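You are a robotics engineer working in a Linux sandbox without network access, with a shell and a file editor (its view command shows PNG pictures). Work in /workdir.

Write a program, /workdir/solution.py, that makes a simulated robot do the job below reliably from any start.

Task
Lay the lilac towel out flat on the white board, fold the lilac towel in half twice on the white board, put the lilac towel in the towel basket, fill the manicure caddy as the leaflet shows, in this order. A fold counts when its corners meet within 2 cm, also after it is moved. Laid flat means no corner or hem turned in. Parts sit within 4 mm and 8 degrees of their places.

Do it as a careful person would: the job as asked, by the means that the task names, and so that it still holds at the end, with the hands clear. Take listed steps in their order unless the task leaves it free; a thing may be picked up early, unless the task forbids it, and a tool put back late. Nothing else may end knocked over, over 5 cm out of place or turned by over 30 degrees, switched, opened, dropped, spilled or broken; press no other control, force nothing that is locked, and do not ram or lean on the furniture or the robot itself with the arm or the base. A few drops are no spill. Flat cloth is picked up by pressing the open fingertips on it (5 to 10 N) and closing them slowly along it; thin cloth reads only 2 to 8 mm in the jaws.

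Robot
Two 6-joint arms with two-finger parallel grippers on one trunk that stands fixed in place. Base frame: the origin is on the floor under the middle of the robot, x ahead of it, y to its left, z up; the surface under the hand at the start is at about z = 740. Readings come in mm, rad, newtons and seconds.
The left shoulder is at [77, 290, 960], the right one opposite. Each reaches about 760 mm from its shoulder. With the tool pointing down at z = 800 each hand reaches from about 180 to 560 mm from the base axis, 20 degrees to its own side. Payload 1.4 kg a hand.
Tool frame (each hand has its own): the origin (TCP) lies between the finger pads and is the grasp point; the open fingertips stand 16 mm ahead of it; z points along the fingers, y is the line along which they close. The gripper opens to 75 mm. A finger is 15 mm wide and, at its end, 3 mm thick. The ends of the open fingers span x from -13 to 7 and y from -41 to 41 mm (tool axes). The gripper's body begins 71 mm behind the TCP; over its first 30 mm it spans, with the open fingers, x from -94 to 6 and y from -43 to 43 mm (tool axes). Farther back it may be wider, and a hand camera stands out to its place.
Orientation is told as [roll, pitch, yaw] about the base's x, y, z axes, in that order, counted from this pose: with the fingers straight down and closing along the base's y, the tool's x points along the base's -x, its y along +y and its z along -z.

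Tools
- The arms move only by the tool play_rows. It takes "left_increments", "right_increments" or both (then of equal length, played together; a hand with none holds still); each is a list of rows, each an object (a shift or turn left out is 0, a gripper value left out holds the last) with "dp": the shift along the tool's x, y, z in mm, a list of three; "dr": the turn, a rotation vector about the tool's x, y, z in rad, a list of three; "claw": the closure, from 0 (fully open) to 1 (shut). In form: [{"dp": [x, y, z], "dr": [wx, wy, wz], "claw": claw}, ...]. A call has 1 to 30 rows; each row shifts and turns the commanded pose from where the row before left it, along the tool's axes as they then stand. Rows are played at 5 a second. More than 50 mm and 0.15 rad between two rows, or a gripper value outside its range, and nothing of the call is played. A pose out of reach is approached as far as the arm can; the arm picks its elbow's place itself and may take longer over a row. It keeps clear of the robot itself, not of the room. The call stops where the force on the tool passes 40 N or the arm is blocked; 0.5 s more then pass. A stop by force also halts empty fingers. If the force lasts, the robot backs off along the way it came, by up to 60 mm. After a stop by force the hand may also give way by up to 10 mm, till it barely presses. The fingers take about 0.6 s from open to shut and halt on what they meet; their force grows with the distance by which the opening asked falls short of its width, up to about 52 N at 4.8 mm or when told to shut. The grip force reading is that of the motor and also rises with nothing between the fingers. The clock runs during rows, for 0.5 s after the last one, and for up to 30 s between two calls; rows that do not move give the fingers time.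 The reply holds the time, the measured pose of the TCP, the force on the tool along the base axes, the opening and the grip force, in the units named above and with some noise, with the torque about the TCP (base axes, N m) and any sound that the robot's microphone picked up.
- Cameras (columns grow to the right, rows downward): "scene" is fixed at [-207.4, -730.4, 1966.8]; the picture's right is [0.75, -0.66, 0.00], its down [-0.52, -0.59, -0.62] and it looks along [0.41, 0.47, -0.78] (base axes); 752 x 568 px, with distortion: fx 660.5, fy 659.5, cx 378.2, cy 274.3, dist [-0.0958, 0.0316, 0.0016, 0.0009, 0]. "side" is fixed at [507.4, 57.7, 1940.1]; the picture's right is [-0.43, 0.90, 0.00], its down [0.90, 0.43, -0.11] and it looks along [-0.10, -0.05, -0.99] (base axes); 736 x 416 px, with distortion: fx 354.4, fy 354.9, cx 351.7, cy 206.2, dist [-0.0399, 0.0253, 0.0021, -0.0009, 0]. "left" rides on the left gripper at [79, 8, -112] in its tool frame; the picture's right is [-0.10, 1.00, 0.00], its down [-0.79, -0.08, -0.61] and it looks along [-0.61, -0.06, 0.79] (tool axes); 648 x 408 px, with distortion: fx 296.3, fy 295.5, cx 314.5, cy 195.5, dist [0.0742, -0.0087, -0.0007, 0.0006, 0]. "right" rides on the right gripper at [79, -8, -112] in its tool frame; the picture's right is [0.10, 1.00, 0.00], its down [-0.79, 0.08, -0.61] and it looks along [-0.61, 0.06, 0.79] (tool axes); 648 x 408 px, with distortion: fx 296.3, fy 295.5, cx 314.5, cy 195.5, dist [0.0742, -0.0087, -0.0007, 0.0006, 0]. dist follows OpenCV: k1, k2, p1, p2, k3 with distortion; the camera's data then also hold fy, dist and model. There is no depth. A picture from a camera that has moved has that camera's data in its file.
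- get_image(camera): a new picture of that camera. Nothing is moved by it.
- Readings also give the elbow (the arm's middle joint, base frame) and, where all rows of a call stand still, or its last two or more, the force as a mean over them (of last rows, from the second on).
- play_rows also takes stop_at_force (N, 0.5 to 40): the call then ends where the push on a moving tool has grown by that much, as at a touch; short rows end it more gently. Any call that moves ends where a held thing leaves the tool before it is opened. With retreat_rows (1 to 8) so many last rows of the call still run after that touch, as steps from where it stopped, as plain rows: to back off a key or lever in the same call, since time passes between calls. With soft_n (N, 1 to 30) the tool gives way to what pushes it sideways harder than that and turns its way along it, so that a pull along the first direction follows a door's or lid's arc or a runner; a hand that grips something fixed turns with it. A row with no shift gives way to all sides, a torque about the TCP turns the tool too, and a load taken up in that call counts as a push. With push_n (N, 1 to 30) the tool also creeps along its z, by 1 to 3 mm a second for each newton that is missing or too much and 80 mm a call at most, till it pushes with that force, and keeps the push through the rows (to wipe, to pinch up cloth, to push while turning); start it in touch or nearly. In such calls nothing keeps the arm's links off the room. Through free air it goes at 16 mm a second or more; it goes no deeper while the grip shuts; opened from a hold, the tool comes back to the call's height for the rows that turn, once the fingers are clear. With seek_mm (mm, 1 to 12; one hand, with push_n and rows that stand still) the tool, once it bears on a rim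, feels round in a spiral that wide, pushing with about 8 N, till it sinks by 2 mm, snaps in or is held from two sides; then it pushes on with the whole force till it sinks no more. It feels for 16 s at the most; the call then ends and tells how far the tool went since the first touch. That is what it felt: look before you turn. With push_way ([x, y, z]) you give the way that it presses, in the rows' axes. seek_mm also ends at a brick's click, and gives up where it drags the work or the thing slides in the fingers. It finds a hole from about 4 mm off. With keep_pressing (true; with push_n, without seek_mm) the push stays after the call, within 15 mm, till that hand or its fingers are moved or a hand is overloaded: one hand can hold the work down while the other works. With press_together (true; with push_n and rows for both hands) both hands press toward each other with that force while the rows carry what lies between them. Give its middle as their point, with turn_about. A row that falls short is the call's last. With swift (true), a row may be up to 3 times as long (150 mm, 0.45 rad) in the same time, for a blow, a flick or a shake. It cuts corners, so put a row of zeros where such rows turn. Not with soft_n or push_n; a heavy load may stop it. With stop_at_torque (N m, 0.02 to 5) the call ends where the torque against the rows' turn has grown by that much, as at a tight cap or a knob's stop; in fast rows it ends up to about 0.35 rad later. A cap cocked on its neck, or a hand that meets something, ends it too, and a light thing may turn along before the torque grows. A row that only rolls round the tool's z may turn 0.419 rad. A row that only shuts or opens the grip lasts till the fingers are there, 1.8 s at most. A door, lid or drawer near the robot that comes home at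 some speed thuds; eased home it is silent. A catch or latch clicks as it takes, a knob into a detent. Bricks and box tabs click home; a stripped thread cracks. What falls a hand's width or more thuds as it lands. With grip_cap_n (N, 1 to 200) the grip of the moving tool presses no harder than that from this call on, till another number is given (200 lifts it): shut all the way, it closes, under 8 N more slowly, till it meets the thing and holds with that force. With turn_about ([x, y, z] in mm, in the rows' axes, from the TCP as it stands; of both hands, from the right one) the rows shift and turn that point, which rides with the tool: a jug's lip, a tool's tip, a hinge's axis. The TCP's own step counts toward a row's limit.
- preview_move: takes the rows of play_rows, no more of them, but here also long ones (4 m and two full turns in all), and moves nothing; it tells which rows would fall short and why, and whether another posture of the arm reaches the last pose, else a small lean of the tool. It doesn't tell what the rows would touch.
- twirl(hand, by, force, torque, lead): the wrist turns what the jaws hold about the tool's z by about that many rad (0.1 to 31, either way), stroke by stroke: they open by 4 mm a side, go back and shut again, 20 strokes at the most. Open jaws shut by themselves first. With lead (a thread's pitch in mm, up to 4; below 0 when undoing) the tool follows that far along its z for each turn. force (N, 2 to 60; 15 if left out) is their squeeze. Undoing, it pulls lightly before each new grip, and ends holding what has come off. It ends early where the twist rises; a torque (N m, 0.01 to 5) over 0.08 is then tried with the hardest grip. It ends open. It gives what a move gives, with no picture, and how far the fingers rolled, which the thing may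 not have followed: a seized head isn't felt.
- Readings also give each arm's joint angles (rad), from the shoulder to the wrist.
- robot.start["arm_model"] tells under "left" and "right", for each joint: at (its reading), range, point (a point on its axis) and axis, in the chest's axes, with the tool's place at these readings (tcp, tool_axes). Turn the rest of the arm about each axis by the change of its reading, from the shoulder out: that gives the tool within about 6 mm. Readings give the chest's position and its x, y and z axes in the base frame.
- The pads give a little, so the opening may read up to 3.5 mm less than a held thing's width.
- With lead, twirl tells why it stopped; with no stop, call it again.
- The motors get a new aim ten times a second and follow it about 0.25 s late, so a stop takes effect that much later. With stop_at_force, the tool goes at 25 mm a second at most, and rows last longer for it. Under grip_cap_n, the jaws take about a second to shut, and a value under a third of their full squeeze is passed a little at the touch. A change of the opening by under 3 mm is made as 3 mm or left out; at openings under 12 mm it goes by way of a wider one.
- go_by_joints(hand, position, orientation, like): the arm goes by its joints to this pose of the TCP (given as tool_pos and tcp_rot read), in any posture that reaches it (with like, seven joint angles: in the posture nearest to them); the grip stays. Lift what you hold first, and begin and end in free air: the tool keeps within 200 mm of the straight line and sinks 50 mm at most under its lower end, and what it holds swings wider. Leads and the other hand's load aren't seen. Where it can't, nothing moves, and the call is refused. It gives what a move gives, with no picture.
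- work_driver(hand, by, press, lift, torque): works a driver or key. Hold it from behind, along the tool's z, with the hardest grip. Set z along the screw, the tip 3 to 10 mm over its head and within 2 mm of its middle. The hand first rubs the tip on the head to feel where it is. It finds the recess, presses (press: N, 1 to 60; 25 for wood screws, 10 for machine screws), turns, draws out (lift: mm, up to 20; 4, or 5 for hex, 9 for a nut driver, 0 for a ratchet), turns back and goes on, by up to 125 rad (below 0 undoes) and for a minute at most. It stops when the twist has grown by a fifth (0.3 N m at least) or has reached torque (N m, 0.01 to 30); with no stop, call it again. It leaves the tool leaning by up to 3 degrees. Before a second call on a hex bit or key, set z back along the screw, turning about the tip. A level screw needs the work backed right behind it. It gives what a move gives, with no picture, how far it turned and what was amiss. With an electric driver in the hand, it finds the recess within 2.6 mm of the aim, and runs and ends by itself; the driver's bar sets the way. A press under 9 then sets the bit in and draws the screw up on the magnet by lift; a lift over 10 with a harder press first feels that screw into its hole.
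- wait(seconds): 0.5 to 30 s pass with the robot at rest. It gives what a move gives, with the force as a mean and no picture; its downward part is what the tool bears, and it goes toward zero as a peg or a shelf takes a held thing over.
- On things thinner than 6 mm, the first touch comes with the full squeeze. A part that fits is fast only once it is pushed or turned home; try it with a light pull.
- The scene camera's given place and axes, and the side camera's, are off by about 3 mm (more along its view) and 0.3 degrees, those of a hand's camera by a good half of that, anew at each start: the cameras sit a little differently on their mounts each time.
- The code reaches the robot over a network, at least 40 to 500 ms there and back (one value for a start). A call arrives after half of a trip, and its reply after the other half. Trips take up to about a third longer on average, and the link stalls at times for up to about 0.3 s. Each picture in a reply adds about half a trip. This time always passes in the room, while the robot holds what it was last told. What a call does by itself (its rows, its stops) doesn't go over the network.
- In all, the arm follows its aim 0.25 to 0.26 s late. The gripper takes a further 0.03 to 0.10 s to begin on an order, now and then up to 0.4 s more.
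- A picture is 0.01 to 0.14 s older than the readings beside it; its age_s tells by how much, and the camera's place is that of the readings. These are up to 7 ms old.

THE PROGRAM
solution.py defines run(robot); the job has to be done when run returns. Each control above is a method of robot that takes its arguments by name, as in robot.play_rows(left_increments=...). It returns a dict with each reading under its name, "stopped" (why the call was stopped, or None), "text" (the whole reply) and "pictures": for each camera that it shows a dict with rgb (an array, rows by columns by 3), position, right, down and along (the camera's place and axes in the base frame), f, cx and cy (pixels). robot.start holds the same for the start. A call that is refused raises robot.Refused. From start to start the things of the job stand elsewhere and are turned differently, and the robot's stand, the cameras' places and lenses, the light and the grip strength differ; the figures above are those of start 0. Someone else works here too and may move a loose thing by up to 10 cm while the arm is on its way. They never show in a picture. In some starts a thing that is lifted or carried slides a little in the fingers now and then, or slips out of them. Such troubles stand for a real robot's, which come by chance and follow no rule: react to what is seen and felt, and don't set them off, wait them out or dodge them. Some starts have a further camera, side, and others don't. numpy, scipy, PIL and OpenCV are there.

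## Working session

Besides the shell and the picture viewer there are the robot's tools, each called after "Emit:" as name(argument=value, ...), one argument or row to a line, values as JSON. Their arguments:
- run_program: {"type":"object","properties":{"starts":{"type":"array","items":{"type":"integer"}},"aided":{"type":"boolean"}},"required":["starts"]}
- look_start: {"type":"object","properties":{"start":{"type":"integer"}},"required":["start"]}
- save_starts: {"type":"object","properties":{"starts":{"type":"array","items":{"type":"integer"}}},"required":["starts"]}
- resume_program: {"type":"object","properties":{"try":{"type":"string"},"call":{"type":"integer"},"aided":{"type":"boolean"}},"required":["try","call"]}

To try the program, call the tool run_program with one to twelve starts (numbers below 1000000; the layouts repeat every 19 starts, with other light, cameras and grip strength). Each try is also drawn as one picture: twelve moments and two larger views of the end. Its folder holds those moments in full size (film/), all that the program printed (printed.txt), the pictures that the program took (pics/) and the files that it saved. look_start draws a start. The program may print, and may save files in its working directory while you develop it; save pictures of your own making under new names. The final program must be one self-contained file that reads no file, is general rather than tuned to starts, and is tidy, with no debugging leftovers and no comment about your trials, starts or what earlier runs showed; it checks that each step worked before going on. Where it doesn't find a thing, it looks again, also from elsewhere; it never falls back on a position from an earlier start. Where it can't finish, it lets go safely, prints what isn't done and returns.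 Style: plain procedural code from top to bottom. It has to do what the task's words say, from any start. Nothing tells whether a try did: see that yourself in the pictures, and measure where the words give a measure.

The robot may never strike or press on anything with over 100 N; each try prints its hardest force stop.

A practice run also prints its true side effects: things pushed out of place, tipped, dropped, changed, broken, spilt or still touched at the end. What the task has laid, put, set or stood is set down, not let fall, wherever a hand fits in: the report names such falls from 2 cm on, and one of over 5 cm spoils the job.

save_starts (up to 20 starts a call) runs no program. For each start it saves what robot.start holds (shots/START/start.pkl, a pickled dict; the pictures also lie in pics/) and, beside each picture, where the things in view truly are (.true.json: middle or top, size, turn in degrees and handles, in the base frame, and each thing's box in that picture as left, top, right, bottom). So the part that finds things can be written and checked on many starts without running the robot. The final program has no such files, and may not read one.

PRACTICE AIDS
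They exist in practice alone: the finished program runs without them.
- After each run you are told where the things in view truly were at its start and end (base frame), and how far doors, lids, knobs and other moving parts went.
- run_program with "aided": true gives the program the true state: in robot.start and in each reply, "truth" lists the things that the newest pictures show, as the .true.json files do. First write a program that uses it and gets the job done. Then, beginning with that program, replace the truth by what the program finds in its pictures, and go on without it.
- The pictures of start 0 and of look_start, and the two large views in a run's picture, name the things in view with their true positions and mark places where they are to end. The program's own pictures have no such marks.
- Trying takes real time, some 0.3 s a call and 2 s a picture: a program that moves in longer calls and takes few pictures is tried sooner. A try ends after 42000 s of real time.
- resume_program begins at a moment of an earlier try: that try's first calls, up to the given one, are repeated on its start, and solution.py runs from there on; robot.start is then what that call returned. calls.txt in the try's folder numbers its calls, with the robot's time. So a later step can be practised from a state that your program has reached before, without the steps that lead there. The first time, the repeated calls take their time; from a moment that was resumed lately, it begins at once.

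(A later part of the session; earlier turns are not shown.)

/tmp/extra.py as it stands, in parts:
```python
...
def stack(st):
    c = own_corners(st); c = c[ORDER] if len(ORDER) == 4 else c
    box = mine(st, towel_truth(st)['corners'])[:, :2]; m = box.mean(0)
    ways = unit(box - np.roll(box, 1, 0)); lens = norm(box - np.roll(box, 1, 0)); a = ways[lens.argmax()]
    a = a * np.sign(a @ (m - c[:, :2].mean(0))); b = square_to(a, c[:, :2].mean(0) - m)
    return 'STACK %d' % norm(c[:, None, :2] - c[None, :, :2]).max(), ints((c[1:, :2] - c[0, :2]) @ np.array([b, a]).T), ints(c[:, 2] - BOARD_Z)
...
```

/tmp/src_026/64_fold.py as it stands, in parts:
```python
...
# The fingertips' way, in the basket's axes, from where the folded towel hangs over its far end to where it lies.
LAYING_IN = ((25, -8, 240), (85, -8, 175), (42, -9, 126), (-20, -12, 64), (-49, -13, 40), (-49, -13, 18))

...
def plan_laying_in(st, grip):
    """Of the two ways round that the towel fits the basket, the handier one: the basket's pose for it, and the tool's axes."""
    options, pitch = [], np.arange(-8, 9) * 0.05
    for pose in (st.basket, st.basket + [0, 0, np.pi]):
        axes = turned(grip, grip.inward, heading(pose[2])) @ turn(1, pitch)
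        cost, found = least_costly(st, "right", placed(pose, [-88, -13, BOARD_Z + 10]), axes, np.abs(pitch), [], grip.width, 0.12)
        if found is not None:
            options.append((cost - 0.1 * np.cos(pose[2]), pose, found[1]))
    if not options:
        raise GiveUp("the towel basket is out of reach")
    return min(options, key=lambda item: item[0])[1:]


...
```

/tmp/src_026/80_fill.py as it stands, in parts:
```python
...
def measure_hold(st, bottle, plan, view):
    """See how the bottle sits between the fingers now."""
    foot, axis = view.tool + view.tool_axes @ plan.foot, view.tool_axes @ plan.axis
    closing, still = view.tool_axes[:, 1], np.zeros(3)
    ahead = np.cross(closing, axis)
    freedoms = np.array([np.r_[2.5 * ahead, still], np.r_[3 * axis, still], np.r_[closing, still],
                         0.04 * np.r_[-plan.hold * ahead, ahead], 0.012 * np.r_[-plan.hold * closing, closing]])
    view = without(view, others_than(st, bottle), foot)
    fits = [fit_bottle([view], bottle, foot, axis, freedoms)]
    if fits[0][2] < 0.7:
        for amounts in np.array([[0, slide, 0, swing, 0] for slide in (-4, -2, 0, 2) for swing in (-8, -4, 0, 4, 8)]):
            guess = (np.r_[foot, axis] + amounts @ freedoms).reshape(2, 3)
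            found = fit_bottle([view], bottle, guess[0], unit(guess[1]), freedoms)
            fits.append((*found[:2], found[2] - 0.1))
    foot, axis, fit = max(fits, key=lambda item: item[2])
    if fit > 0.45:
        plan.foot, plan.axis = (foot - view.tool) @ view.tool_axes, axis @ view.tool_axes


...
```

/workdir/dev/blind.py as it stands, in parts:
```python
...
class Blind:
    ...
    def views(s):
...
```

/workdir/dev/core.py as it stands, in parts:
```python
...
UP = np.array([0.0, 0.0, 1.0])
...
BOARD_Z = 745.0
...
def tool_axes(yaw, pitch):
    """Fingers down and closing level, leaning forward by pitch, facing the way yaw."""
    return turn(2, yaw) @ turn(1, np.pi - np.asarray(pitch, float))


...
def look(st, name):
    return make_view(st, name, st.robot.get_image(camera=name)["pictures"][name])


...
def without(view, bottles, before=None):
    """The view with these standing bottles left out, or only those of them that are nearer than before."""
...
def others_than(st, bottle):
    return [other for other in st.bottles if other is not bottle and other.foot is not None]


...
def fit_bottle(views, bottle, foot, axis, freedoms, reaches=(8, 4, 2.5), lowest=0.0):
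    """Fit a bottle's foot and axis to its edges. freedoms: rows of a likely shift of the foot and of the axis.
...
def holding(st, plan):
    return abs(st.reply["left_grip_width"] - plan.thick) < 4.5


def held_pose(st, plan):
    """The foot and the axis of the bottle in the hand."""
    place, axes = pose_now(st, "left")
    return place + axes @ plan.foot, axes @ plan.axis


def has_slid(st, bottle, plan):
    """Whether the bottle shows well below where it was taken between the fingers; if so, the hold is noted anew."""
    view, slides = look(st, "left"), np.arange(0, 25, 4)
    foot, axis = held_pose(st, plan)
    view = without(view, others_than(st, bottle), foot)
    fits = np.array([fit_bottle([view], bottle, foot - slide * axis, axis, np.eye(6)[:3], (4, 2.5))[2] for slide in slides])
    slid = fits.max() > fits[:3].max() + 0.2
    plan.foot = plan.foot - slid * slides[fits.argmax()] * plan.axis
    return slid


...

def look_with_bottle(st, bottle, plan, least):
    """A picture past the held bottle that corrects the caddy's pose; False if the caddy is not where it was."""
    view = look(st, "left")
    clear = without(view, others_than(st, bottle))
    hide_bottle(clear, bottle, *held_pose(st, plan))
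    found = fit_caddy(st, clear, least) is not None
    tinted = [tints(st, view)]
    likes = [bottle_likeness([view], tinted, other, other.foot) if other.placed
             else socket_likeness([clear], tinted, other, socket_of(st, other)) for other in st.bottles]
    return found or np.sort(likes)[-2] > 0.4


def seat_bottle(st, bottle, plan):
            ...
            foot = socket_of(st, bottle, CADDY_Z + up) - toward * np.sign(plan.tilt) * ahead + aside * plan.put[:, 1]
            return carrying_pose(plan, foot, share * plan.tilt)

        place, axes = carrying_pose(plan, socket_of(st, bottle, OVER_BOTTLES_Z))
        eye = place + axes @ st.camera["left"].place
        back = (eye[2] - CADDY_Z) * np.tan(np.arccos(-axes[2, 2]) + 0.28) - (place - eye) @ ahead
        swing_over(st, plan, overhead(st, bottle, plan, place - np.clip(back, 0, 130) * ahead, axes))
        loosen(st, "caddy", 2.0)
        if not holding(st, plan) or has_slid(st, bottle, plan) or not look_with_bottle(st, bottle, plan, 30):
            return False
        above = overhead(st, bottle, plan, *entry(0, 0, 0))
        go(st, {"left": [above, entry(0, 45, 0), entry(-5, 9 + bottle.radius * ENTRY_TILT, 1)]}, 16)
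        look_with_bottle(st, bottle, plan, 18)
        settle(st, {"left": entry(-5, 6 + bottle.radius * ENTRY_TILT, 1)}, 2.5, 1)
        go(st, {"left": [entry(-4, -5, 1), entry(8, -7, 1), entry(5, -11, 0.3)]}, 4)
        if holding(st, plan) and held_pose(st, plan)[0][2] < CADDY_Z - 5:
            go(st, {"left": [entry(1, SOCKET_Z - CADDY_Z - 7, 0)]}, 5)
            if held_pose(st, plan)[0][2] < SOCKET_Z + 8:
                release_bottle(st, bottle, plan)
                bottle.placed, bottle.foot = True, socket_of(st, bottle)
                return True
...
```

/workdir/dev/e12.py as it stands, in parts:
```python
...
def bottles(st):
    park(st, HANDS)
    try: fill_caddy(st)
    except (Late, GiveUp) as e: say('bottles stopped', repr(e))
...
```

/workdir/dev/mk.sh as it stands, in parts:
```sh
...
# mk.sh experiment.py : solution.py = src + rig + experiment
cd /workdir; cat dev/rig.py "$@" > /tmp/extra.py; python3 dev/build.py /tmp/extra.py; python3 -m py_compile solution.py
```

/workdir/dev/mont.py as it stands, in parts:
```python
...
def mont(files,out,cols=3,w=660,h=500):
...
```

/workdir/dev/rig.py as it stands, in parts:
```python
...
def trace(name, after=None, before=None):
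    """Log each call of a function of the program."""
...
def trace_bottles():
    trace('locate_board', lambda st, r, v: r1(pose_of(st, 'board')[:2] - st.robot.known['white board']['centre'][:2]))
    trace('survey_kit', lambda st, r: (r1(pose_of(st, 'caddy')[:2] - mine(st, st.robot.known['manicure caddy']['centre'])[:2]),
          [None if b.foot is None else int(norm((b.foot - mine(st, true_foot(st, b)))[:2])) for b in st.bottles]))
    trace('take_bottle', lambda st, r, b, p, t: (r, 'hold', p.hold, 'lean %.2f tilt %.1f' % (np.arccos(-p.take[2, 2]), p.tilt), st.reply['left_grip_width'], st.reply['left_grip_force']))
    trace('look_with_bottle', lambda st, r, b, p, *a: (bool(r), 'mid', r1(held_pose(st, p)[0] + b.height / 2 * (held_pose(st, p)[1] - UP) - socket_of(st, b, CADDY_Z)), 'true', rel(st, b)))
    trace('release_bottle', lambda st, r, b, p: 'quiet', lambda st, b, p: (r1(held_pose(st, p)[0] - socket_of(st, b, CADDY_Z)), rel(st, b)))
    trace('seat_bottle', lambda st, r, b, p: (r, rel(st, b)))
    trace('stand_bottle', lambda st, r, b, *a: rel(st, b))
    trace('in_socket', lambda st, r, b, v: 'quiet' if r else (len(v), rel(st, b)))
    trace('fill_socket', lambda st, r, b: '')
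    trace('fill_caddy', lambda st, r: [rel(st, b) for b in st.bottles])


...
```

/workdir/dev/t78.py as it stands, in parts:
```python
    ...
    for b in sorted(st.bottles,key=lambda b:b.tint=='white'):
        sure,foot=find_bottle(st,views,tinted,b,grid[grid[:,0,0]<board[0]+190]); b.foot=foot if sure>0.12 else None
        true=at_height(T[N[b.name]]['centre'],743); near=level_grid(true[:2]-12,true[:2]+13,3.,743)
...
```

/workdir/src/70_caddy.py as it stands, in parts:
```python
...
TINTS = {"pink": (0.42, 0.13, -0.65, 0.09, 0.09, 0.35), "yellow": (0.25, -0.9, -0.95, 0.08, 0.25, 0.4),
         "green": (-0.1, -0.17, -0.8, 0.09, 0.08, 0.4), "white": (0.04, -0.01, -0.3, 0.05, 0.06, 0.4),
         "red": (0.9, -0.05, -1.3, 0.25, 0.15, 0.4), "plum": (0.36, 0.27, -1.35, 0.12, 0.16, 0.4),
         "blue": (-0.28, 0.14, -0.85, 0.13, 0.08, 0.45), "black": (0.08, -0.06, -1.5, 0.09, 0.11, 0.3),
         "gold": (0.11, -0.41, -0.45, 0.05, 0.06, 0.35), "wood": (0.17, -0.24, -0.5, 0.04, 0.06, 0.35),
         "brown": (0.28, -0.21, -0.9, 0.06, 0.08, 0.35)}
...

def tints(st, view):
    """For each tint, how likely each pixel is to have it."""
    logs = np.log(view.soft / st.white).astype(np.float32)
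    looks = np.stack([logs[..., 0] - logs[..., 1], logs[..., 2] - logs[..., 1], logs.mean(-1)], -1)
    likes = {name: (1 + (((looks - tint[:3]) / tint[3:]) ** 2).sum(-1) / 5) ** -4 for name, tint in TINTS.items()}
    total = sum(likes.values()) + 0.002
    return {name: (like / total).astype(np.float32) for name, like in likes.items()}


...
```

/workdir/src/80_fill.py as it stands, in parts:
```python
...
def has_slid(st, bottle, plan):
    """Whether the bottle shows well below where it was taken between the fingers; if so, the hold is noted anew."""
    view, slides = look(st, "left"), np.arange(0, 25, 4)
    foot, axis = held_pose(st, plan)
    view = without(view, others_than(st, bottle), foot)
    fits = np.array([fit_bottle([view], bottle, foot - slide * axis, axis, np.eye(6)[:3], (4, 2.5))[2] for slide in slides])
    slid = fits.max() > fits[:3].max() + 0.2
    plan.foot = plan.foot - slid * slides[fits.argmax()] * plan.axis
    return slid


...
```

```bash
cd /workdir; python3 - <<'E'
p='src/80_fill.py'; s=open(p).read()
s=s.replace('''def has_slid(st, bottle, plan):''','''def has_slid(st, bottle, plan, view):''')
s=s.replace('''    view, slides = look(st, "left"), np.arange(0, 25, 4)
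    foot, axis = held_pose(st, plan)
    view = without(view, others_than(st, bottle), foot)
''','''    foot, axis = view.tool + view.tool_axes @ plan.foot, view.tool_axes @ plan.axis
    view, slides = without(view, others_than(st, bottle), foot), np.arange(0, 25, 4)
''')
s=s.replace('''        has_slid(st, bottle, plan)
''','''        has_slid(st, bottle, plan, look(st, "left"))
''')
s=s.replace('''def look_with_bottle(st, bottle, plan, least):
    """A picture past the held bottle that corrects the caddy's pose; False if the caddy is not where it was."""
    view = look(st, "left")
''','''def follow_caddy(st, bottle, plan, view, least):
    """Correct the caddy's pose by a view past the held bottle; False if the caddy is not where it was."""
''')
s=s.replace('''        if not holding(st, plan) or has_slid(st, bottle, plan) or not look_with_bottle(st, bottle, plan, 30):''','''        view = look(st, "left")
        if not holding(st, plan) or has_slid(st, bottle, plan, view) or not follow_caddy(st, bottle, plan, view, 30):''')
s=s.replace('''        look_with_bottle(st, bottle, plan, 18)''','''        follow_caddy(st, bottle, plan, look(st, "left"), 18)''')
open(p,'w').write(s)
p='dev/rig.py'; s=open(p).read()
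s=s.replace("trace('look_with_bottle',","trace('has_slid', lambda st, r, *a: 'SLID' if r else 'quiet')\n    trace('follow_caddy',")
open(p,'w').write(s)
E
python3 dev/build.py; cd dev; sed -i 's/sure>0.12/sure>0.03*(7-n)/' t78.py; python3 t78.py 157 1705 4 2>&1 | tail -30
cat > t79.py <<'E'
from blind import *
import core
B=Blind('/workdir/runs/026_start161'); st=B.st; V=[]
for v in B.views():
    if 496<v.t<578: V.append(v)
    st.reply['left_grip_width']=14.5 if v.t>496 else 0
b=st.bottles[3]; R=V[0].tool_axes
foot=-62*UP@R; axis=UP@R; foot[1]=axis[1]=0
for v in V[1:]:
    print(int(v.t),np.round([fit_bottle([v],b,v.tool+v.tool_axes@(foot-sl*axis),v.tool_axes@axis,np.eye(6)[:3],(4,2.5))[2] for sl in range(0,25,4)],2).tolist())
E
python3 t79.py
```

```text
/workdir/dev/t78.py:17: RuntimeWarning: divide by zero encountered in log
  c=sample(v.soft,project(v,p)); l=np.log(c/st.white); print(int(v.t),name,np.median(c,0),np.round(np.median(np.stack([l[:,0]-l[:,1],l[:,2]-l[:,1],l.mean(1)],-1),0),2).tolist())
/workdir/dev/t78.py:17: RuntimeWarning: invalid value encountered in subtract
  c=sample(v.soft,project(v,p)); l=np.log(c/st.white); print(int(v.t),name,np.median(c,0),np.round(np.median(np.stack([l[:,0]-l[:,1],l[:,2]-l[:,1],l.mean(1)],-1),0),2).tolist())
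3 white [282.9 263.6 237.9]
   remover 0.45 [-4.  2.  2.] like 0.56
   cuticle oil 0.35 [-4.  1.  2.] like 0.44
   hand cream 0.08 [-5.  1.  2.] like 0.33
   red lacquer 0.48 [-4.  1. -0.] like 0.55
   plum lacquer 0.37 [-5.  1. -2.] like 0.47
   top coat 0.52 [-4.  2.  2.] like 0.64
   base coat 0.32 [-4.  2.  3.] like 0.49
4 white [273.6 254.9 230.1]
   remover 0.31 [-4.  1.  2.] like 0.52
   cuticle oil 0.32 [-5. -0.  4.] like 0.40
   hand cream 0.10 [-5.  1.  4.] like 0.31
   red lacquer 0.38 [-4.  0.  0.] like 0.56
   plum lacquer 0.32 [-4.  1. -0.] like 0.49
   top coat 0.43 [-4.  1.  3.] like 0.64
   base coat 0.29 [-4.  1.  3.] like 0.48
1711 body [0. 0. 0.] [nan, nan, -inf]
1711 cap [0. 0. 0.] [nan, nan, -inf]
1720 body [250.2 225.  179.2] [0.02, -0.14, -0.16]
1720 cap [257.9 250.3 178.3] [-0.04, -0.24, -0.11]
1724 body [131.8 113.5  86.9] [0.07, -0.16, -0.84]
1724 cap [257.3 243.7 173.7] [-0.02, -0.24, -0.13]
1728 body [235.3 231.4 177.7] [-0.06, -0.16, -0.17]
1728 cap [257.7 256.1 181.2] [-0.06, -0.24, -0.1]
514 [0.15, 0.05, 0.1, 0.4, 0.4, 0.4, 0.4]
519 [0.1, 0.2, 0.15, 0.4, 0.35, 0.35, 0.35]
534 [0.15, 0.1, 0.35, 0.4, 0.35, 0.3, 0.45]
539 [0.2, 0.15, 0.15, 0.45, 0.4, 0.35, 0.3]
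552 [0.2, 0.05, 0.25, 0.45, 0.4, 0.4, 0.25]
556 [0.25, 0.15, 0.1, 0.35, 0.45, 0.35, 0.4]
571 [0.25, 0.1, 0.25, 0.45, 0.45, 0.4, 0.25]
575 [0.25, 0.05, 0.3, 0.4, 0.45, 0.5, 0.35]
```

```bash
cd /workdir; python3 - <<'E'
p='src/80_fill.py'; s=open(p).read()
s=s.replace("slid = fits.max() > fits[:3].max() + 0.2","slid = fits.max() > max(fits[:3].max() + 0.2, 0.6)")
open(p,'w').write(s)
p='src/70_caddy.py'; s=open(p).read()
a=s.index('def tints'); b=s.index('    total = sum(likes')
s=s[:a]+'''def tints(st, view):
    """For each tint, how likely each pixel is to have it. An overexposed channel may be as bright as the tint needs."""
    logs, likes = np.log(view.soft / st.white).astype(np.float32), {}
    for name, tint in TINTS.items():
        own = np.where(view.soft > 252, np.maximum(logs, logs[..., 2:] + (tint[0] - tint[1], -tint[1], 0)), logs)
        looks = np.stack([own[..., 0] - own[..., 1], own[..., 2] - own[..., 1], own.mean(-1)], -1)
        likes[name] = (1 + (((looks - tint[:3]) / tint[3:]) ** 2).sum(-1) / 5) ** -4
'''+s[b:]
open(p,'w').write(s)
E
python3 dev/build.py; cd dev; python3 t78.py 157 1705 4 2>/dev/null | head -16; python3 - <<'E'
from blind import *
B=Blind('/workdir/runs/026_start157'); V=[v for v in B.views() if v.t>1705][:4]
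mont([v.rgb[...,::-1] for v in V],'/workdir/v/m1.png',2,648,408)
E
```

```text
3 white [282.9 263.6 237.9]
   remover 0.54 [-4.  2.  2.] like 0.65
   cuticle oil 0.34 [-4.  1.  2.] like 0.44
   hand cream 0.11 [-4.  1.  2.] like 0.21
   red lacquer 0.48 [-4.  1. -0.] like 0.55
   plum lacquer 0.37 [-5.  1. -2.] like 0.47
   top coat 0.54 [-4.  2.  2.] like 0.65
   base coat 0.36 [-4.  2.  3.] like 0.55
4 white [273.6 254.9 230.1]
   remover 0.41 [-4.  1.  2.] like 0.67
   cuticle oil 0.30 [-5. -0.  4.] like 0.38
   hand cream 0.14 [-5.  1.  4.] like 0.27
   red lacquer 0.38 [-4.  0.  0.] like 0.56
   plum lacquer 0.30 [-4.  1. -0.] like 0.45
   top coat 0.46 [-4.  1.  3.] like 0.69
   base coat 0.34 [-4.  1.  3.] like 0.59
```

View /workdir/v/m1.png

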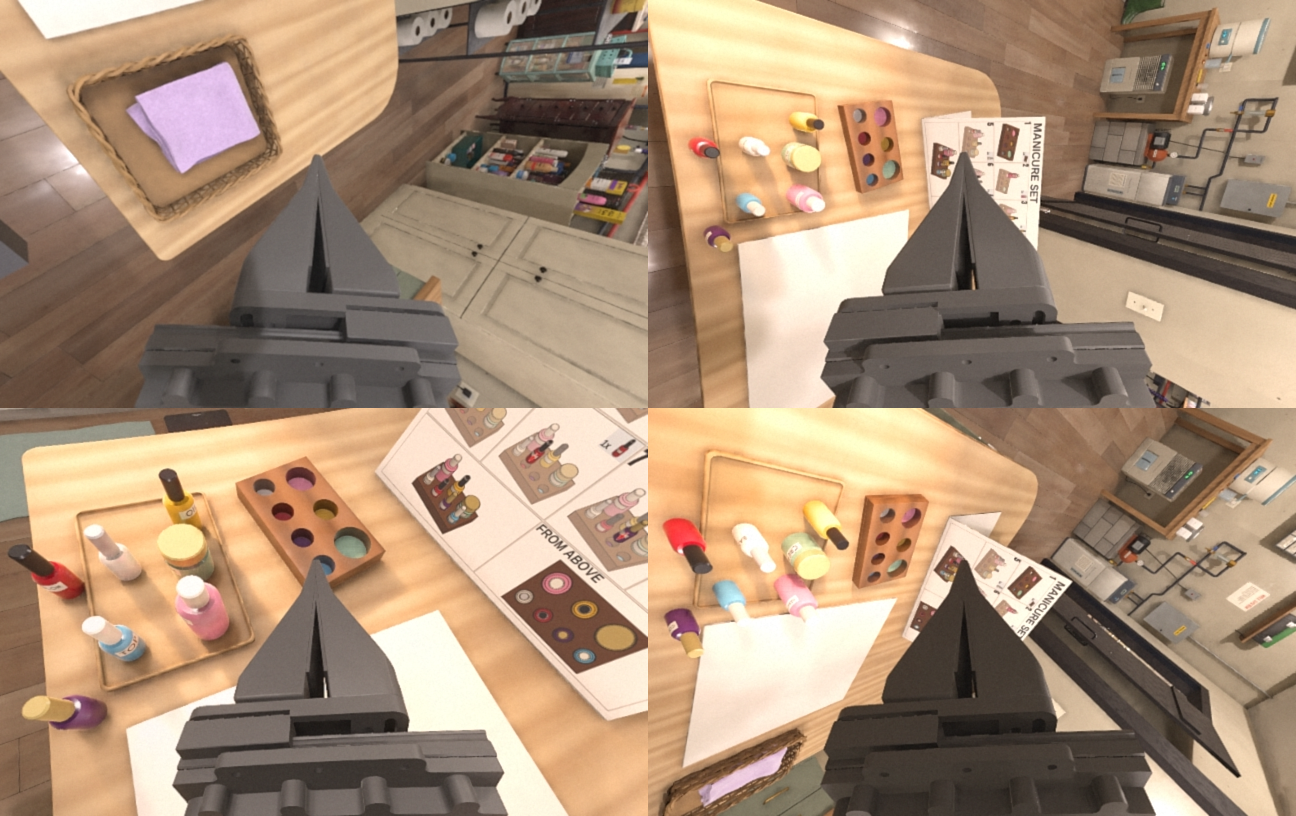

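```bash
cd /workdir; python3 - <<'E'
p='src/70_caddy.py'; s=open(p).read(); o=open('/tmp/src_026/70_caddy.py').read()
a=s.index('def tints'); b=s.index('    total = sum(likes')
s=s[:a]+o[o.index('def tints'):o.index('    total = sum(likes')]+s[b:]
open(p,'w').write(s)
p='src/64_fold.py'; s=open(p).read()
s=s.replace("LAYING_IN = ((25, -8, 240), (85, -8, 175), (42, -9, 126), (-20, -12, 64), (-49, -13, 40), (-49, -13, 18))","LAYING_IN = ((88, 0, 250), (90, 0, 167), (46, -8, 126), (-16, -19, 64), (-45, -24, 40), (-45, -24, 18))")
s=s.replace("[-88, -13, BOARD_Z + 10]","[-85, -24, BOARD_Z + 10]")
open(p,'w').write(s)
E
python3 dev/build.py; diff /tmp/src_025/64_fold.py src/64_fold.py; cat dev/t75.py dev/t76.py dev/t77.py; grep -h "STACK\|^  fold_forward\|^fold_forward" runs/025_*/res.txt | cut -c1-200 | head -90
```

```text
3,7c3,4
< # Flat, halved and quartered: the sides along the board's x and y, and the height of the outline.
< SHAPES = (((TOWEL_SHORT + 3, TOWEL_LONG + 3), CLOTH_Z), ((140.0, TOWEL_LONG), 753.0), ((143.0, 186.0), 762.0))
< 
< # In the second fold the inner ply runs ahead of the outer one; the first fold leaves it short by as much.
< PLY_LEAD = {"left": -10.0, "right": 4.0}
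---
> # In the second fold the inner ply runs ahead of the outer one, so the first fold sets it back: (short of the far hem, inward).
> PLY_SETBACK = {"left": (2.0, 9.0), "right": (-2.0, -4.0)}
71c68,69
<         offsets[hand] = ((grip.tip[:2] - grip.corner) @ hems[hand] - PLY_LEAD[hand]) * hem - (HEM_DEPTH - 2) * square_to(hem, grip.inward)
---
>         short, inward = PLY_SETBACK[hand]
>         offsets[hand] = ((grip.tip[:2] - grip.corner) @ hems[hand] + inward) * hem - (HEM_DEPTH + short) * square_to(hem, grip.inward)
91c89
<     offset = (0.5 * (grip.tip[:2] - corner) @ back + 26) * back - 55 * hem
---
>     offset = (0.5 * (grip.tip[:2] - corner) @ back + 26) * back - 57 * hem
114d111
<     st.flaws = fit
152c149
<     grip = plan_pinch(st, "right", corners[1, "right"] + 45 * unit(end), inward, 42.0, None, 15.0, 9.0, rock=2.0)
---
>     grip = plan_pinch(st, "right", corners[1, "right"] + 45 * unit(end), inward, 44.0, None, 15.0, 9.0, rock=2.0)
159c156
<             and carry(st, {"right": spots[:1]}, 22) and carry(st, {"right": spots[1:]}, 13)):
---
>             and carry(st, {"right": spots[:1]}, 17) and carry(st, {"right": spots[1:]}, 13)):
171c168
<         if as_rectangle(st, views[-1], *SHAPES[2], st.basket + [0, 0, np.pi / 2], BASKET_SIZE[::-1] - 8):
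---
>         if as_rectangle(st, views[-1], 2, st.basket + [0, 0, np.pi / 2], BASKET_SIZE[::-1] - 8):
181c178
<             corners = as_rectangle(st, views[-1], *SHAPES[stage], pose_of(st, "board"))
---
>             corners = as_rectangle(st, views[-1], stage, pose_of(st, "board"))
196c193
<     for _ in range(30):
---
>     for _ in range(40):
from blind import *
import core
for k in sys.argv[2:]:
    B=Blind(f'/workdir/runs/{sys.argv[1]}_start{k}'); st=B.st; ims=[]
    for v in B.views():
        if v.tool[2]<930: continue
        tw=towel_map(st,v)
        if tw.area<12000: continue
        e,real=outline(tw)
        if real.mean()<0.8: continue
        b=pose_of(st,'board'); m=tw.grid[tw.mask].mean(0); txt=''
        stage=int(np.argmin([abs(np.log(tw.area/np.prod(s[0]))) for s in SHAPES]))
        inb=local_to(b,m)[1]<-280
        pose=np.r_[m,b[2]+np.pi/2] if inb else b
        t2=towel_map(st,v,SHAPES[stage][1]); e2=outline(t2)[0]; f=four_corners(e2,pose) if len(e2)>=80 else None
        if f is not None:
            fl=flaws_of(t2,*f,stage,pose,BOARD_SIZE+16); bad={a:x for a,x in fl.items() if x>=1}
            txt='%d '%stage+(' '.join('%s%.2f'%(a[:2],x) for a,x in bad.items()) if len(bad)<4 else 'x') + ('OK' if not bad else '')+(' L%.0f'%(fl['long']*187) if stage==2 else '')
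        im=ortho(v,np.r_[m if inb else b[:2],0],748,2.6,(210,260))[0]
        cv2.putText(im,'%.0f %s'%(v.t,v.name[0]),(2,13),0,0.45,(0,0,220),1); cv2.putText(im,txt,(2,156),0,0.42,(200,0,0),1); ims.append(im)
    mont(ims,f'/workdir/v/b{k}.png',8,200,162)
from blind import *
ims=[]
for d in sorted(glob.glob(f'/workdir/runs/{sys.argv[1]}_start*')):
    B=Blind(d); st=B.st; last=-99; prev=None; tp=-999
    kb=[t for k in (B.k,B.k%19) for f in glob.glob(f'/workdir/shots/{k}/pics/000_*.true.json') for t in json.load(open(f))['things'] if t['name']=='towel basket' and 'centre' in t][0]
    for v in B.views():
        if v.tool[2]<930 or v.name!='right': continue
        tw=towel_map(st,v,762)
        if not 17000<tw.area<36000: continue
        m=tw.grid[tw.mask].mean(0); b=pose_of(st,'board')
        if local_to(b,m)[1]>-280:
            if v.t-tp>25: prev=(v,m)
            tp=v.t; continue
        if v.t-last>100 and prev:
            for w,c,yaw in ((prev[0],prev[1],b[2]+np.pi/2),(v,np.array(kb['centre'][:2]),np.radians(kb['yaw']+90))):
                g=placed([*c,yaw],level_grid((-135,-110),(135,110),1.1,762)); im=np.ascontiguousarray(sample(w.rgb,project(w,g))[...,::-1].astype(np.uint8))
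                cv2.putText(im,'%d %.0f'%(B.k,w.t),(2,14),0,0.5,(0,0,220),1); ims.append(im)
        last=v.t
h,w=ims[0].shape[:2]; mont(ims,'/workdir/v/m1.png',8,w,h); print(len(ims))
from blind import *
B=Blind(f'/workdir/runs/026_start{sys.argv[1]}'); t0=float(sys.argv[2]); V=[v for v in B.views() if v.t>t0]
print([(int(v.t),v.name[0],v.ok) for v in V])
ims=[]
for v in V[int(sys.argv[3]):int(sys.argv[4])]:
    im=np.ascontiguousarray(v.rgb[...,::-1]); cv2.putText(im,'%.0f'%v.t,(2,24),0,0.8,(0,0,220),2); ims.append(im)
mont(ims,'/workdir/v/m1.png',3,530,334)
  fold_forward #51-72 t=119+40 (True, 'pairs [7, 7, 14, 14] spread 364 (3d 364)', [[40, 182, 8], [45, -183, 3], [47, -176, 17], [47, 169, 7]])
STACK 16 [[3, 6], [9, 14], [10, 1]] [3, 9, 22, 22]
STACK 18 [[6, 0], [18, -3], [15, -10]] [3, 8, 20, 17] box [[-53, -64], [118, -56], [112, 82], [-64, 59]]
  fold_forward #222-243 t=554+35 (True, 'pairs [4, 4, 23, 23] spread 366 (3d 366)', [[144, 161, 3], [121, -185, 13], [118, -187, 3], [128, 179, 3]])
STACK 16 [[3, 1], [-8, 8], [2, -5]] [3, 9, 25, 15]
  fold_forward #51-70 t=122+35 (True, 'pairs [5, 5, 13, 13] spread 368 (3d 368)', [[42, 175, 7], [46, -188, 4], [47, -193, 13], [48, 165, 7]])
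STACK 17 [[1, -4], [-1, -7], [-2, 10]] [3, 9, 20, 21]
STACK 15 [[0, -4], [4, -11], [4, 4]] [3, 9, 19, 22] box [[106, -73], [110, 64], [-65, 73], [-81, -55]]
  fold_forward #194-214 t=491+33 (True, 'pairs [5, 5, 24, 24] spread 365 (3d 365)', [[4, 174, 7], [-2, -175, 15], [-4, -180, 3], [-17, 185, 3]])
STACK 21 [[3, 5], [-1, -3], [-15, 13]] [3, 10, 17, 27]
STACK 19 [[11, -2], [9, -16], [-2, 0]] [3, 9, 17, 24] box [[-63, -68], [124, -55], [103, 80], [-57, 66]]
  fold_forward #75-94 t=188+38 (True, 'pairs [2, 2, 10, 10] spread 365 (3d 365)', [[-1, 174, 19], [-5, -181, 21], [-3, -180, 9], [0, 184, 4]])
STACK 18 [[2, -1], [0, -8], [-1, 10]] [4, 10, 18, 22]
STACK 15 [[8, -2], [11, -11], [12, -1]] [3, 9, 17, 22] box [[121, -69], [113, 70], [-64, 66], [-62, -62]]
  fold_forward #50-69 t=115+29 (True, 'pairs [2, 2, 21, 21] spread 362 (3d 362)', [[137, 170, 8], [115, -189, 3], [116, -191, 17], [144, 151, 9]])
STACK 12 [[2, -1], [3, -8], [-2, 3]] [3, 9, 16, 22]
STACK 15 [[4, -2], [15, -1], [8, 1]] [3, 8, 16, 21] box [[-98, -88], [81, -60], [58, 74], [-109, 48]]
  fold_forward #50-68 t=121+33 (True, 'pairs [2, 2, 19, 19] spread 365 (3d 365)', [[38, 177, 9], [45, -187, 4], [43, -188, 14], [45, 159, 11]])
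STACK 13 [[0, -2], [-1, -7], [-1, 6]] [3, 9, 15, 21]
STACK 13 [[3, -2], [10, -5], [13, -1]] [3, 8, 15, 21] box [[-51, -65], [127, -44], [106, 93], [-69, 66]]
  fold_forward #197-217 t=454+32 (True, 'pairs [6, 6, 21, 21] spread 362 (3d 362)', [[37, -188, 18], [62, 152, 14], [53, 171, 9], [31, -190, 9]])
STACK 16 [[6, 2], [4, -6], [0, 10]] [3, 9, 14, 23]
STACK 16 [[4, 6], [5, -10], [3, 5]] [3, 9, 6, 24] box [[118, -65], [111, 71], [-69, 65], [-68, -65]]
  fold_forward #50-70 t=125+42 (True, 'pairs [4, 4, 15, 15] spread 364 (3d 364)', [[31, 182, 8], [28, -183, 4], [29, -179, 19], [36, 168, 11]])
STACK 14 [[3, 4], [-8, -1], [-3, 12]] [3, 9, 24, 23]
STACK 17 [[8, 6], [0, -9], [10, 5]] [3, 8, 17, 20] box [[-68, -55], [114, -63], [107, 70], [-73, 68]]
  fold_forward #236-254 t=592+34 (True, 'pairs [0, 0, 11, 11] spread 363 (3d 363)', [[24, -190, 24], [36, 164, 11], [32, 174, 5], [24, -190, 14]])
STACK 18 [[2, 0], [-4, -10], [-3, 8]] [5, 11, 15, 22]
  fold_forward #71-92 t=168+32 (True, 'pairs [5, 5, 19, 19] spread 367 (3d 367)', [[104, 164, 22], [110, -180, 15], [107, -184, 3], [101, 183, 3]])
STACK 12 [[4, 2], [4, 0], [4, 12]] [3, 8, 14, 25]
STACK 13 [[5, 5], [9, 6], [11, 7]] [3, 8, 13, 25] box [[-52, -62], [116, -51], [107, 87], [-71, 76]]
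  fold_forward #248-268 t=564+31 (True, 'pairs [1, 1, 8, 8] spread 363 (3d 363)', [[101, -189, 3], [110, 174, 10], [109, 166, 22], [102, -189, 18]])
STACK 18 [[4, 0], [0, -6], [3, 12]] [3, 9, 17, 20]
  fold_forward #55-76 t=126+37 (True, 'pairs [2, 2, 14, 14] spread 367 (3d 367)', [[102, 177, 4], [105, -189, 6], [103, -190, 15], [108, 164, 8]])
STACK 12 [[-1, 0], [1, 0], [-1, 12]] [3, 9, 19, 22]
STACK 14 [[-4, 1], [-2, -6], [3, 8]] [3, 9, 18, 23] box [[-70, -55], [114, -65], [112, 74], [-69, 70]]
  fold_forward #209-230 t=481+38 (True, 'pairs [11, 11, 15, 15] spread 366 (3d 366)', [[106, -174, 14], [103, 171, 12], [98, 185, 3], [97, -181, 8]])
STACK 18 [[9, 5], [5, -4], [4, 14]] [6, 9, 14, 24]
STACK 13 [[11, 3], [6, -6], [12, 7]] [3, 7, 8, 22] box [[-69, -54], [108, -51], [100, 87], [-73, 74]]
  fold_forward #50-71 t=116+35 (True, 'pairs [2, 2, 17, 17] spread 367 (3d 367)', [[-13, 183, 4], [-19, -184, 5], [-17, -184, 12], [-5, 168, 8]])
STACK 16 [[3, 1], [4, -5], [3, 11]] [3, 9, 15, 22]
STACK 16 [[5, 0], [8, -9], [12, 8]] [3, 8, 17, 20] box [[119, -61], [119, 76], [-59, 73], [-64, -60]]
  fold_forward #50-69 t=125+37 (True, 'pairs [4, 4, 16, 16] spread 370 (3d 370)', [[127, 190, 4], [137, -176, 8], [135, -180, 17], [131, 174, 12]])
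STACK 13 [[0, -4], [-6, -10], [-6, 3]] [3, 9, 18, 22]
STACK 34 [[2, -14], [3, -35], [0, -33]] [3, 3, 6, 13] box [[-94, -96], [82, -56], [59, 71], [-124, 37]]
```

```bash
cd /workdir/dev; cat t68.py t69.py t63.py; for r in 018 019 020 021 022 023 024 025; do f=$(ls ../runs/${r}_*/solution.py 2>/dev/null | head -1); echo $r $f $(ls -d ../runs/${r}_* | wc -l) $(grep -h "^PLY_LEAD" $f 2>/dev/null </dev/null); done; ls ../runs/025_start145 ../runs/025_start145/*/ | head -30
```

```text
from load import *
# fold 1 data
rows=[]
for d in sorted(glob.glob('/workdir/runs/0[123]*_start*')):
    if not os.path.exists(d+'/log.pkl') or int(os.path.basename(d)[:3])<int(sys.argv[1]): continue
    L=pickle.load(open(d+'/log.pkl','rb'))
    ends=[i for i,l in enumerate(L) if l['tag']=='fold_forward' and L[i-1]['tag']=='fold_over']
    if not ends: continue
    T=Try(d); st=T.st
    def tip(i,h):
        st.belief=L[i]['belief'].copy(); st.seen_at=dict(L[i]['seen_at']); st.reply=[e['r'] for e in L[:i+1] if 't' in e['r']][-1]; return tip_now(st,h),pose_now(st,h)[1]
    for e in ends:
        a=e-1
        while L[a]['tag']=='fold_over': a-=1
        p=a
        while L[p]['tag']=='pinch': p-=1
        for h in HANDS:
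            t0,R0=tip(a-1,h); b=pose_of(st,'board'); c0=T.corners(p); l0=local_to(b,c0); l0-=l0.mean(0)
            k=lambda sx,sy: (l0@[sx,sy]).argmax(); s=SIDE[h]; n,f,of=k(-1,s),k(1,s),k(1,-s)
            t1,R1=tip(e-1,h); c1=T.corners(e-1); c2=T.corners(e+1)
            def frame(c,a,b): y=unit(c[a,:2]-c[b,:2]); return np.array([square_to(y,(1,0)),y])
            F0,F=frame(c0,n,k(-1,-s)),frame(c2,f,of)
            r=dict(d=os.path.basename(d),n=e,h=h,tip0=F0@(t0-c0[n])[:2],w=st.reply[h+'_grip_width'],tip1=F@(t1-c1[f])[:2],z1=t1[2]-745,held=F@(c1[n]-t1)[:2],fin=F@(c2[n]-c2[f])[:2],z=c2[[f,n],2]-745,
                   lean=np.arccos(-R1[2,2]),R1=R1,pull=(c1[f]-c0[f])[0],moved=F@(c2[f]-c1[f])[:2],long=norm((c0[n]-c0[k(-1,-s)])[:2]),far=norm((c2[f]-c2[of])[:2]),z0=c0[[f,n],2]-745,span=norm(tip(e-1,'left')[0]-tip(e-1,'right')[0])-norm(tip(a-1,'left')[0]-tip(a-1,'right')[0]))
            rows.append(r)
            if h=='left' and len(sys.argv)>2: print(r['d'][1:].replace('_start',':'),*['%s%s'%(k,np.round(r[k]).astype(int).tolist()) for k in ('tip0','tip1','held','fin','z','moved','far','span')],'w%.1f'%r['w'])
pickle.dump(rows,open('/tmp/f1.pkl','wb'))
import pickle,numpy as np
exec(open('/workdir/dev/t63.py').read().split('t0x,t0y')[0].split('\n',3)[3])
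A=pickle.load(open('/tmp/f1.pkl','rb'))
for h in ('left','right'):
    R=[r for r in A if r['h']==h and np.abs(r['fin']).max()<30]; print(h,len(R),len(A)//2)
    t0x,t0y,t1x,t1y,hx,hy,mx,my=[g(lambda r:r[k][i]) for k in('tip0','tip1','held','moved') for i in (0,1)]
    lean,w,far,span=[g(lambda r:r[k]) for k in ('lean','w','far','span')]
    print('means',*['%.1f'%x.mean() for x in (t0x,t0y,t1x,t1y,hx,hy,mx,my)])
    reg('x',g(lambda r:r['fin'][0]),t1x=t1x,t0x=t0x,w=w,lean=lean,mx=mx); reg('x',g(lambda r:r['fin'][0]),t1x=t1x,hx=hx,w=w,mx=mx)
    reg('y',g(lambda r:r['fin'][1]),t1y=t1y,t0y=t0y,w=w,far=far,my=my); reg('y',g(lambda r:r['fin'][1]),t1y=t1y,hy=hy,my=my)
import pickle,numpy as np
np.set_printoptions(precision=2,suppress=True,linewidth=200)
R=[r for r in pickle.load(open('/tmp/f2.pkl','rb')) if r['fin'][3,1]<25 and abs(r['fin'][1,0])<15]
g=lambda f: np.array([f(r) for r in R],float)
def reg(name,y,**X):
    A=np.c_[np.ones(len(y)),np.array([x-x.mean() for x in X.values()]).T]; c=np.linalg.lstsq(A,y,rcond=None)[0]; res=y-A@c
    s=np.sqrt((res**2).sum()/(len(y)-A.shape[1])); se=s*np.sqrt(np.diag(np.linalg.inv(A.T@A)))
    print(name,'mean %.1f sd %.1f -> %.1f'%(y.mean(),y.std(),s),{k:'%.2f+-%.2f (sd %.1f)'%(v,e,x.std()) for (k,x),v,e in zip(X.items(),c[1:],se[1:])})
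t0x,t0y,t1x,t1y=[g(lambda r:r[k][i]) for k in('tip0','tip1') for i in (0,1)]
inx,iny=g(lambda r:r['in0'][0]),g(lambda r:r['in0'][1]); lean=g(lambda r:r['lean']); w=g(lambda r:r['w']); pull=g(lambda r:r['pull'][1])
sx,sy=g(lambda r:r['fin'][1,0]),g(lambda r:r['fin'][1,1])
for n,k in (('top',3),('3rd',2)):
    reg(n+' x',g(lambda r:r['fin'][k,0]),t1x=t1x,t0x=t0x,inx=inx,lean=lean)
    reg(n+' y',g(lambda r:r['fin'][k,1]),t1y=t1y,t0y=t0y,iny=iny,lean=lean,w=w)
reg('t1x-t0x',t1x-t0x,sx=sx,inx=inx,lean=lean,pull=pull)
reg('t1y',t1y,sy=sy,lean=lean,pull=pull)
reg('t0x',t0x,inx=inx); reg('t0y',t0y,iny=iny)
reg('top-3rd y',g(lambda r:r['fin'][3,1]-r['fin'][2,1]),iny=iny,w=w)
reg('top-3rd x',g(lambda r:r['fin'][3,0]-r['fin'][2,0]),inx=inx)
hx,hy=g(lambda r:r['held'][0]),g(lambda r:r['held'][1])
reg('top x',g(lambda r:r['fin'][3,0]),t1x=t1x,hx=hx,lean=lean,inx=inx)
reg('top x',g(lambda r:r['fin'][3,0]),t1x=t1x)
reg('mean x',g(lambda r:r['fin'][2:,0].mean()),t1x=t1x,t0x=t0x,lean=lean)
reg('mean x',g(lambda r:r['fin'][2:,0].mean()),t1x=t1x,lean=lean)
reg('top y',g(lambda r:r['fin'][3,1]),t1y=t1y,hy=hy,z=g(lambda r:r['z1']))
018 ../runs/018_start118/solution.py 1 PLY_LEAD = {"left": -11.0, "right": 4.0}
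019 ../runs/019_start118/solution.py 1 PLY_LEAD = {"left": -11.0, "right": 4.0}
020 ../runs/020_start118/solution.py 1 PLY_LEAD = {"left": -11.0, "right": 4.0}
021 ../runs/021_start118/solution.py 1 PLY_LEAD = {"left": -11.0, "right": 4.0}
022 ../runs/022_start118/solution.py 1 PLY_LEAD = {"left": -11.0, "right": 4.0}
023 ../runs/023_start118/solution.py 1 PLY_LEAD = {"left": -11.0, "right": 4.0}
024 ../runs/024_start133/solution.py 12 PLY_LEAD = {"left": -11.0, "right": 4.0}
025 ../runs/025_start145/solution.py 12 PLY_LEAD = {"left": -10.0, "right": 4.0}
../runs/025_start145:
calls.txt
film
film.png
log.pkl
pics
printed.txt
res.txt
solution.py
start.pkl

../runs/025_start145/film/:
00_0s.png
01_25s.png
02_58s.png
03_86s.png
04_115s.png
05_147s.png
06_199s.png
07_253s.png
08_318s.png
09_395s.png
10_516s.png
11_635s.png

../runs/025_start145/pics/:
000_left.json
000_left.png
000_right.json
000_right.png
```

```bash
cd /workdir/dev; python3 t68.py 13 >/dev/null; python3 t69.py; for r in 013 014 015 016 017; do f=$(ls ../runs/${r}_*/solution.py 2>/dev/null | head -1); echo $r $(ls -d ../runs/${r}_* | wc -l) $(grep -h "^PLY_LEAD" $f 2>/dev/null </dev/null); done; python3 - <<'E'
import pickle,numpy as np
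A=pickle.load(open('/tmp/f1.pkl','rb'))
for run in sorted({r['d'][:3] for r in A}):
    for h in ('left','right'):
        R=[r for r in A if r['d'][:3]==run and r['h']==h and np.abs(r['fin']).max()<35]
        if len(R)>3: print(run,h,len(R),*['%s %s±%s'%(k,np.mean([r[k] for r in R],0).round(1),np.std([r[k] for r in R],0).round(1)) for k in ('tip0','tip1','held','fin','span')])
E
```

```text
left 72 73
means 30.9 -19.1 -35.7 -28.9 -2.2 13.4 0.3 0.3
x mean 3.2 sd 6.1 -> 5.3 {'t1x': '0.73+-0.26 (sd 2.7)', 't0x': '0.45+-0.13 (sd 5.2)', 'w': '1.03+-0.79 (sd 0.8)', 'lean': '-41.34+-14.64 (sd 0.0)', 'mx': '-0.39+-0.31 (sd 2.2)'}
x mean 3.2 sd 6.1 -> 5.6 {'t1x': '0.87+-0.26 (sd 2.7)', 'hx': '0.92+-0.34 (sd 2.0)', 'w': '1.69+-0.83 (sd 0.8)', 'mx': '-0.44+-0.33 (sd 2.2)'}
y mean -14.6 sd 3.5 -> 2.9 {'t1y': '0.84+-0.16 (sd 2.6)', 't0y': '-0.48+-0.17 (sd 2.2)', 'w': '-0.72+-0.43 (sd 0.8)', 'far': '0.18+-0.13 (sd 2.6)', 'my': '-0.37+-0.31 (sd 1.3)'}
y mean -14.6 sd 3.5 -> 2.8 {'t1y': '0.84+-0.15 (sd 2.6)', 'hy': '0.25+-0.07 (sd 5.2)', 'my': '-0.19+-0.29 (sd 1.3)'}
right 72 73
means 30.9 -19.0 -36.7 -14.2 -2.4 14.8 0.3 0.2
x mean -0.3 sd 3.4 -> 3.2 {'t1x': '0.19+-0.17 (sd 2.5)', 't0x': '0.17+-0.07 (sd 5.2)', 'w': '-0.09+-0.50 (sd 0.8)', 'lean': '17.05+-104.55 (sd 0.0)', 'mx': '0.74+-0.32 (sd 1.3)'}
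x mean -0.3 sd 3.4 -> 3.3 {'t1x': '0.25+-0.17 (sd 2.5)', 'hx': '0.32+-0.31 (sd 1.3)', 'w': '0.04+-0.52 (sd 0.8)', 'mx': '0.65+-0.32 (sd 1.3)'}
y mean -1.2 sd 3.6 -> 2.8 {'t1y': '0.97+-0.15 (sd 2.8)', 't0y': '-0.47+-0.16 (sd 2.5)', 'w': '0.19+-0.45 (sd 0.8)', 'far': '0.39+-0.14 (sd 2.6)', 'my': '-2.15+-0.58 (sd 0.6)'}
y mean -1.2 sd 3.6 -> 2.2 {'t1y': '0.86+-0.10 (sd 2.8)', 'hy': '0.91+-0.12 (sd 2.3)', 'my': '-2.17+-0.45 (sd 0.6)'}
013 12 PLY_LEAD = {"left": -12.0, "right": 2.0}
014 12 PLY_LEAD = {"left": -12.0, "right": 2.0}
015 12 PLY_LEAD = {"left": -10.0, "right": 3.0}
016 12 PLY_LEAD = {"left": -11.0, "right": 4.0}
017 12 PLY_LEAD = {"left": -11.0, "right": 4.0}
014 left 10 tip0 [ 22.1 -18.3]±[2.1 2.3] tip1 [-36.9 -29. ]±[4.  3.7] held [-2.1 15.2]±[2.4 3.5] fin [ -4.1 -13.5]±[7.2 3.7] span -10.6±4.2
014 right 10 tip0 [ 21.8 -18.8]±[2.6 1.8] tip1 [-36.2 -13.6]±[1.5 2.5] held [-2.2 13.4]±[1.5 2.4] fin [-3.3 -3.1]±[1.7 3.7] span -10.6±4.2
015 left 8 tip0 [ 38.6 -20.2]±[2.9 1.4] tip1 [-33.8 -28.5]±[1.8 1.5] held [-3.6 14.6]±[2.1 3.5] fin [  5.4 -13. ]±[1.6 4.3] span -4.9±2.4
015 right 8 tip0 [ 37.4 -18.4]±[3.1 1.2] tip1 [-37.8 -14.9]±[1.5 1.7] held [-1.6 14.6]±[0.6 2.1] fin [-0.7 -0.6]±[1.4 2.8] span -4.9±2.4
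016 left 11 tip0 [ 30.9 -19.7]±[3.4 1.8] tip1 [-35.6 -29.5]±[2.5 3. ] held [-2.6 15.3]±[1.8 3.5] fin [  3.1 -14.4]±[6.  2.7] span -7.0±3.3
016 right 11 tip0 [ 31.2 -18.8]±[1.8 3.4] tip1 [-36.8 -14. ]±[2.  3.4] held [-2.8 14.5]±[1.5 3.6] fin [-0.2  0.1]±[2.9 3.2] span -7.0±3.3
017 left 12 tip0 [ 30.9 -18.7]±[3.4 2.4] tip1 [-35.8 -29. ]±[1.3 2.1] held [-1.8 11.1]±[1.6 5.4] fin [  3.3 -15.1]±[2.6 3.1] span -5.6±5.2
017 right 12 tip0 [ 30.8 -18.5]±[3.2 1.9] tip1 [-37.7 -13.9]±[2.3 2.8] held [-2.2 15.4]±[1.3 1.6] fin [-0.1 -0.1]±[3.  3.8] span -5.6±5.2
024 left 14 tip0 [ 32.5 -19.1]±[2.2 1.6] tip1 [-35.8 -29.6]±[3.2 1.4] held [-2.4 13.7]±[2.  4.4] fin [  3.7 -16.5]±[5.2 2.5] span -8.5±3.4
024 right 14 tip0 [ 32.4 -20.1]±[1.8 2.6] tip1 [-36.5 -14.2]±[2.7 3.2] held [-2.4 15.4]±[1.2 1.1] fin [ 0.  -1.9]±[4.6 3.4] span -8.5±3.4
025 left 16 tip0 [ 31.4 -19.1]±[3.4 2.6] tip1 [-35.8 -27.9]±[1.9 2.6] held [-1.2 12.3]±[1.1 6.8] fin [  6.8 -14.1]±[5.3 3.4] span -6.9±3.1
025 right 16 tip0 [ 33.  -19.3]±[2.5 2.1] tip1 [-36.  -14.7]±[3.3 2.5] held [-2.7 15. ]±[1.1 1.3] fin [ 1.5 -1.1]±[2.9 3.4] span -6.9±3.1
```

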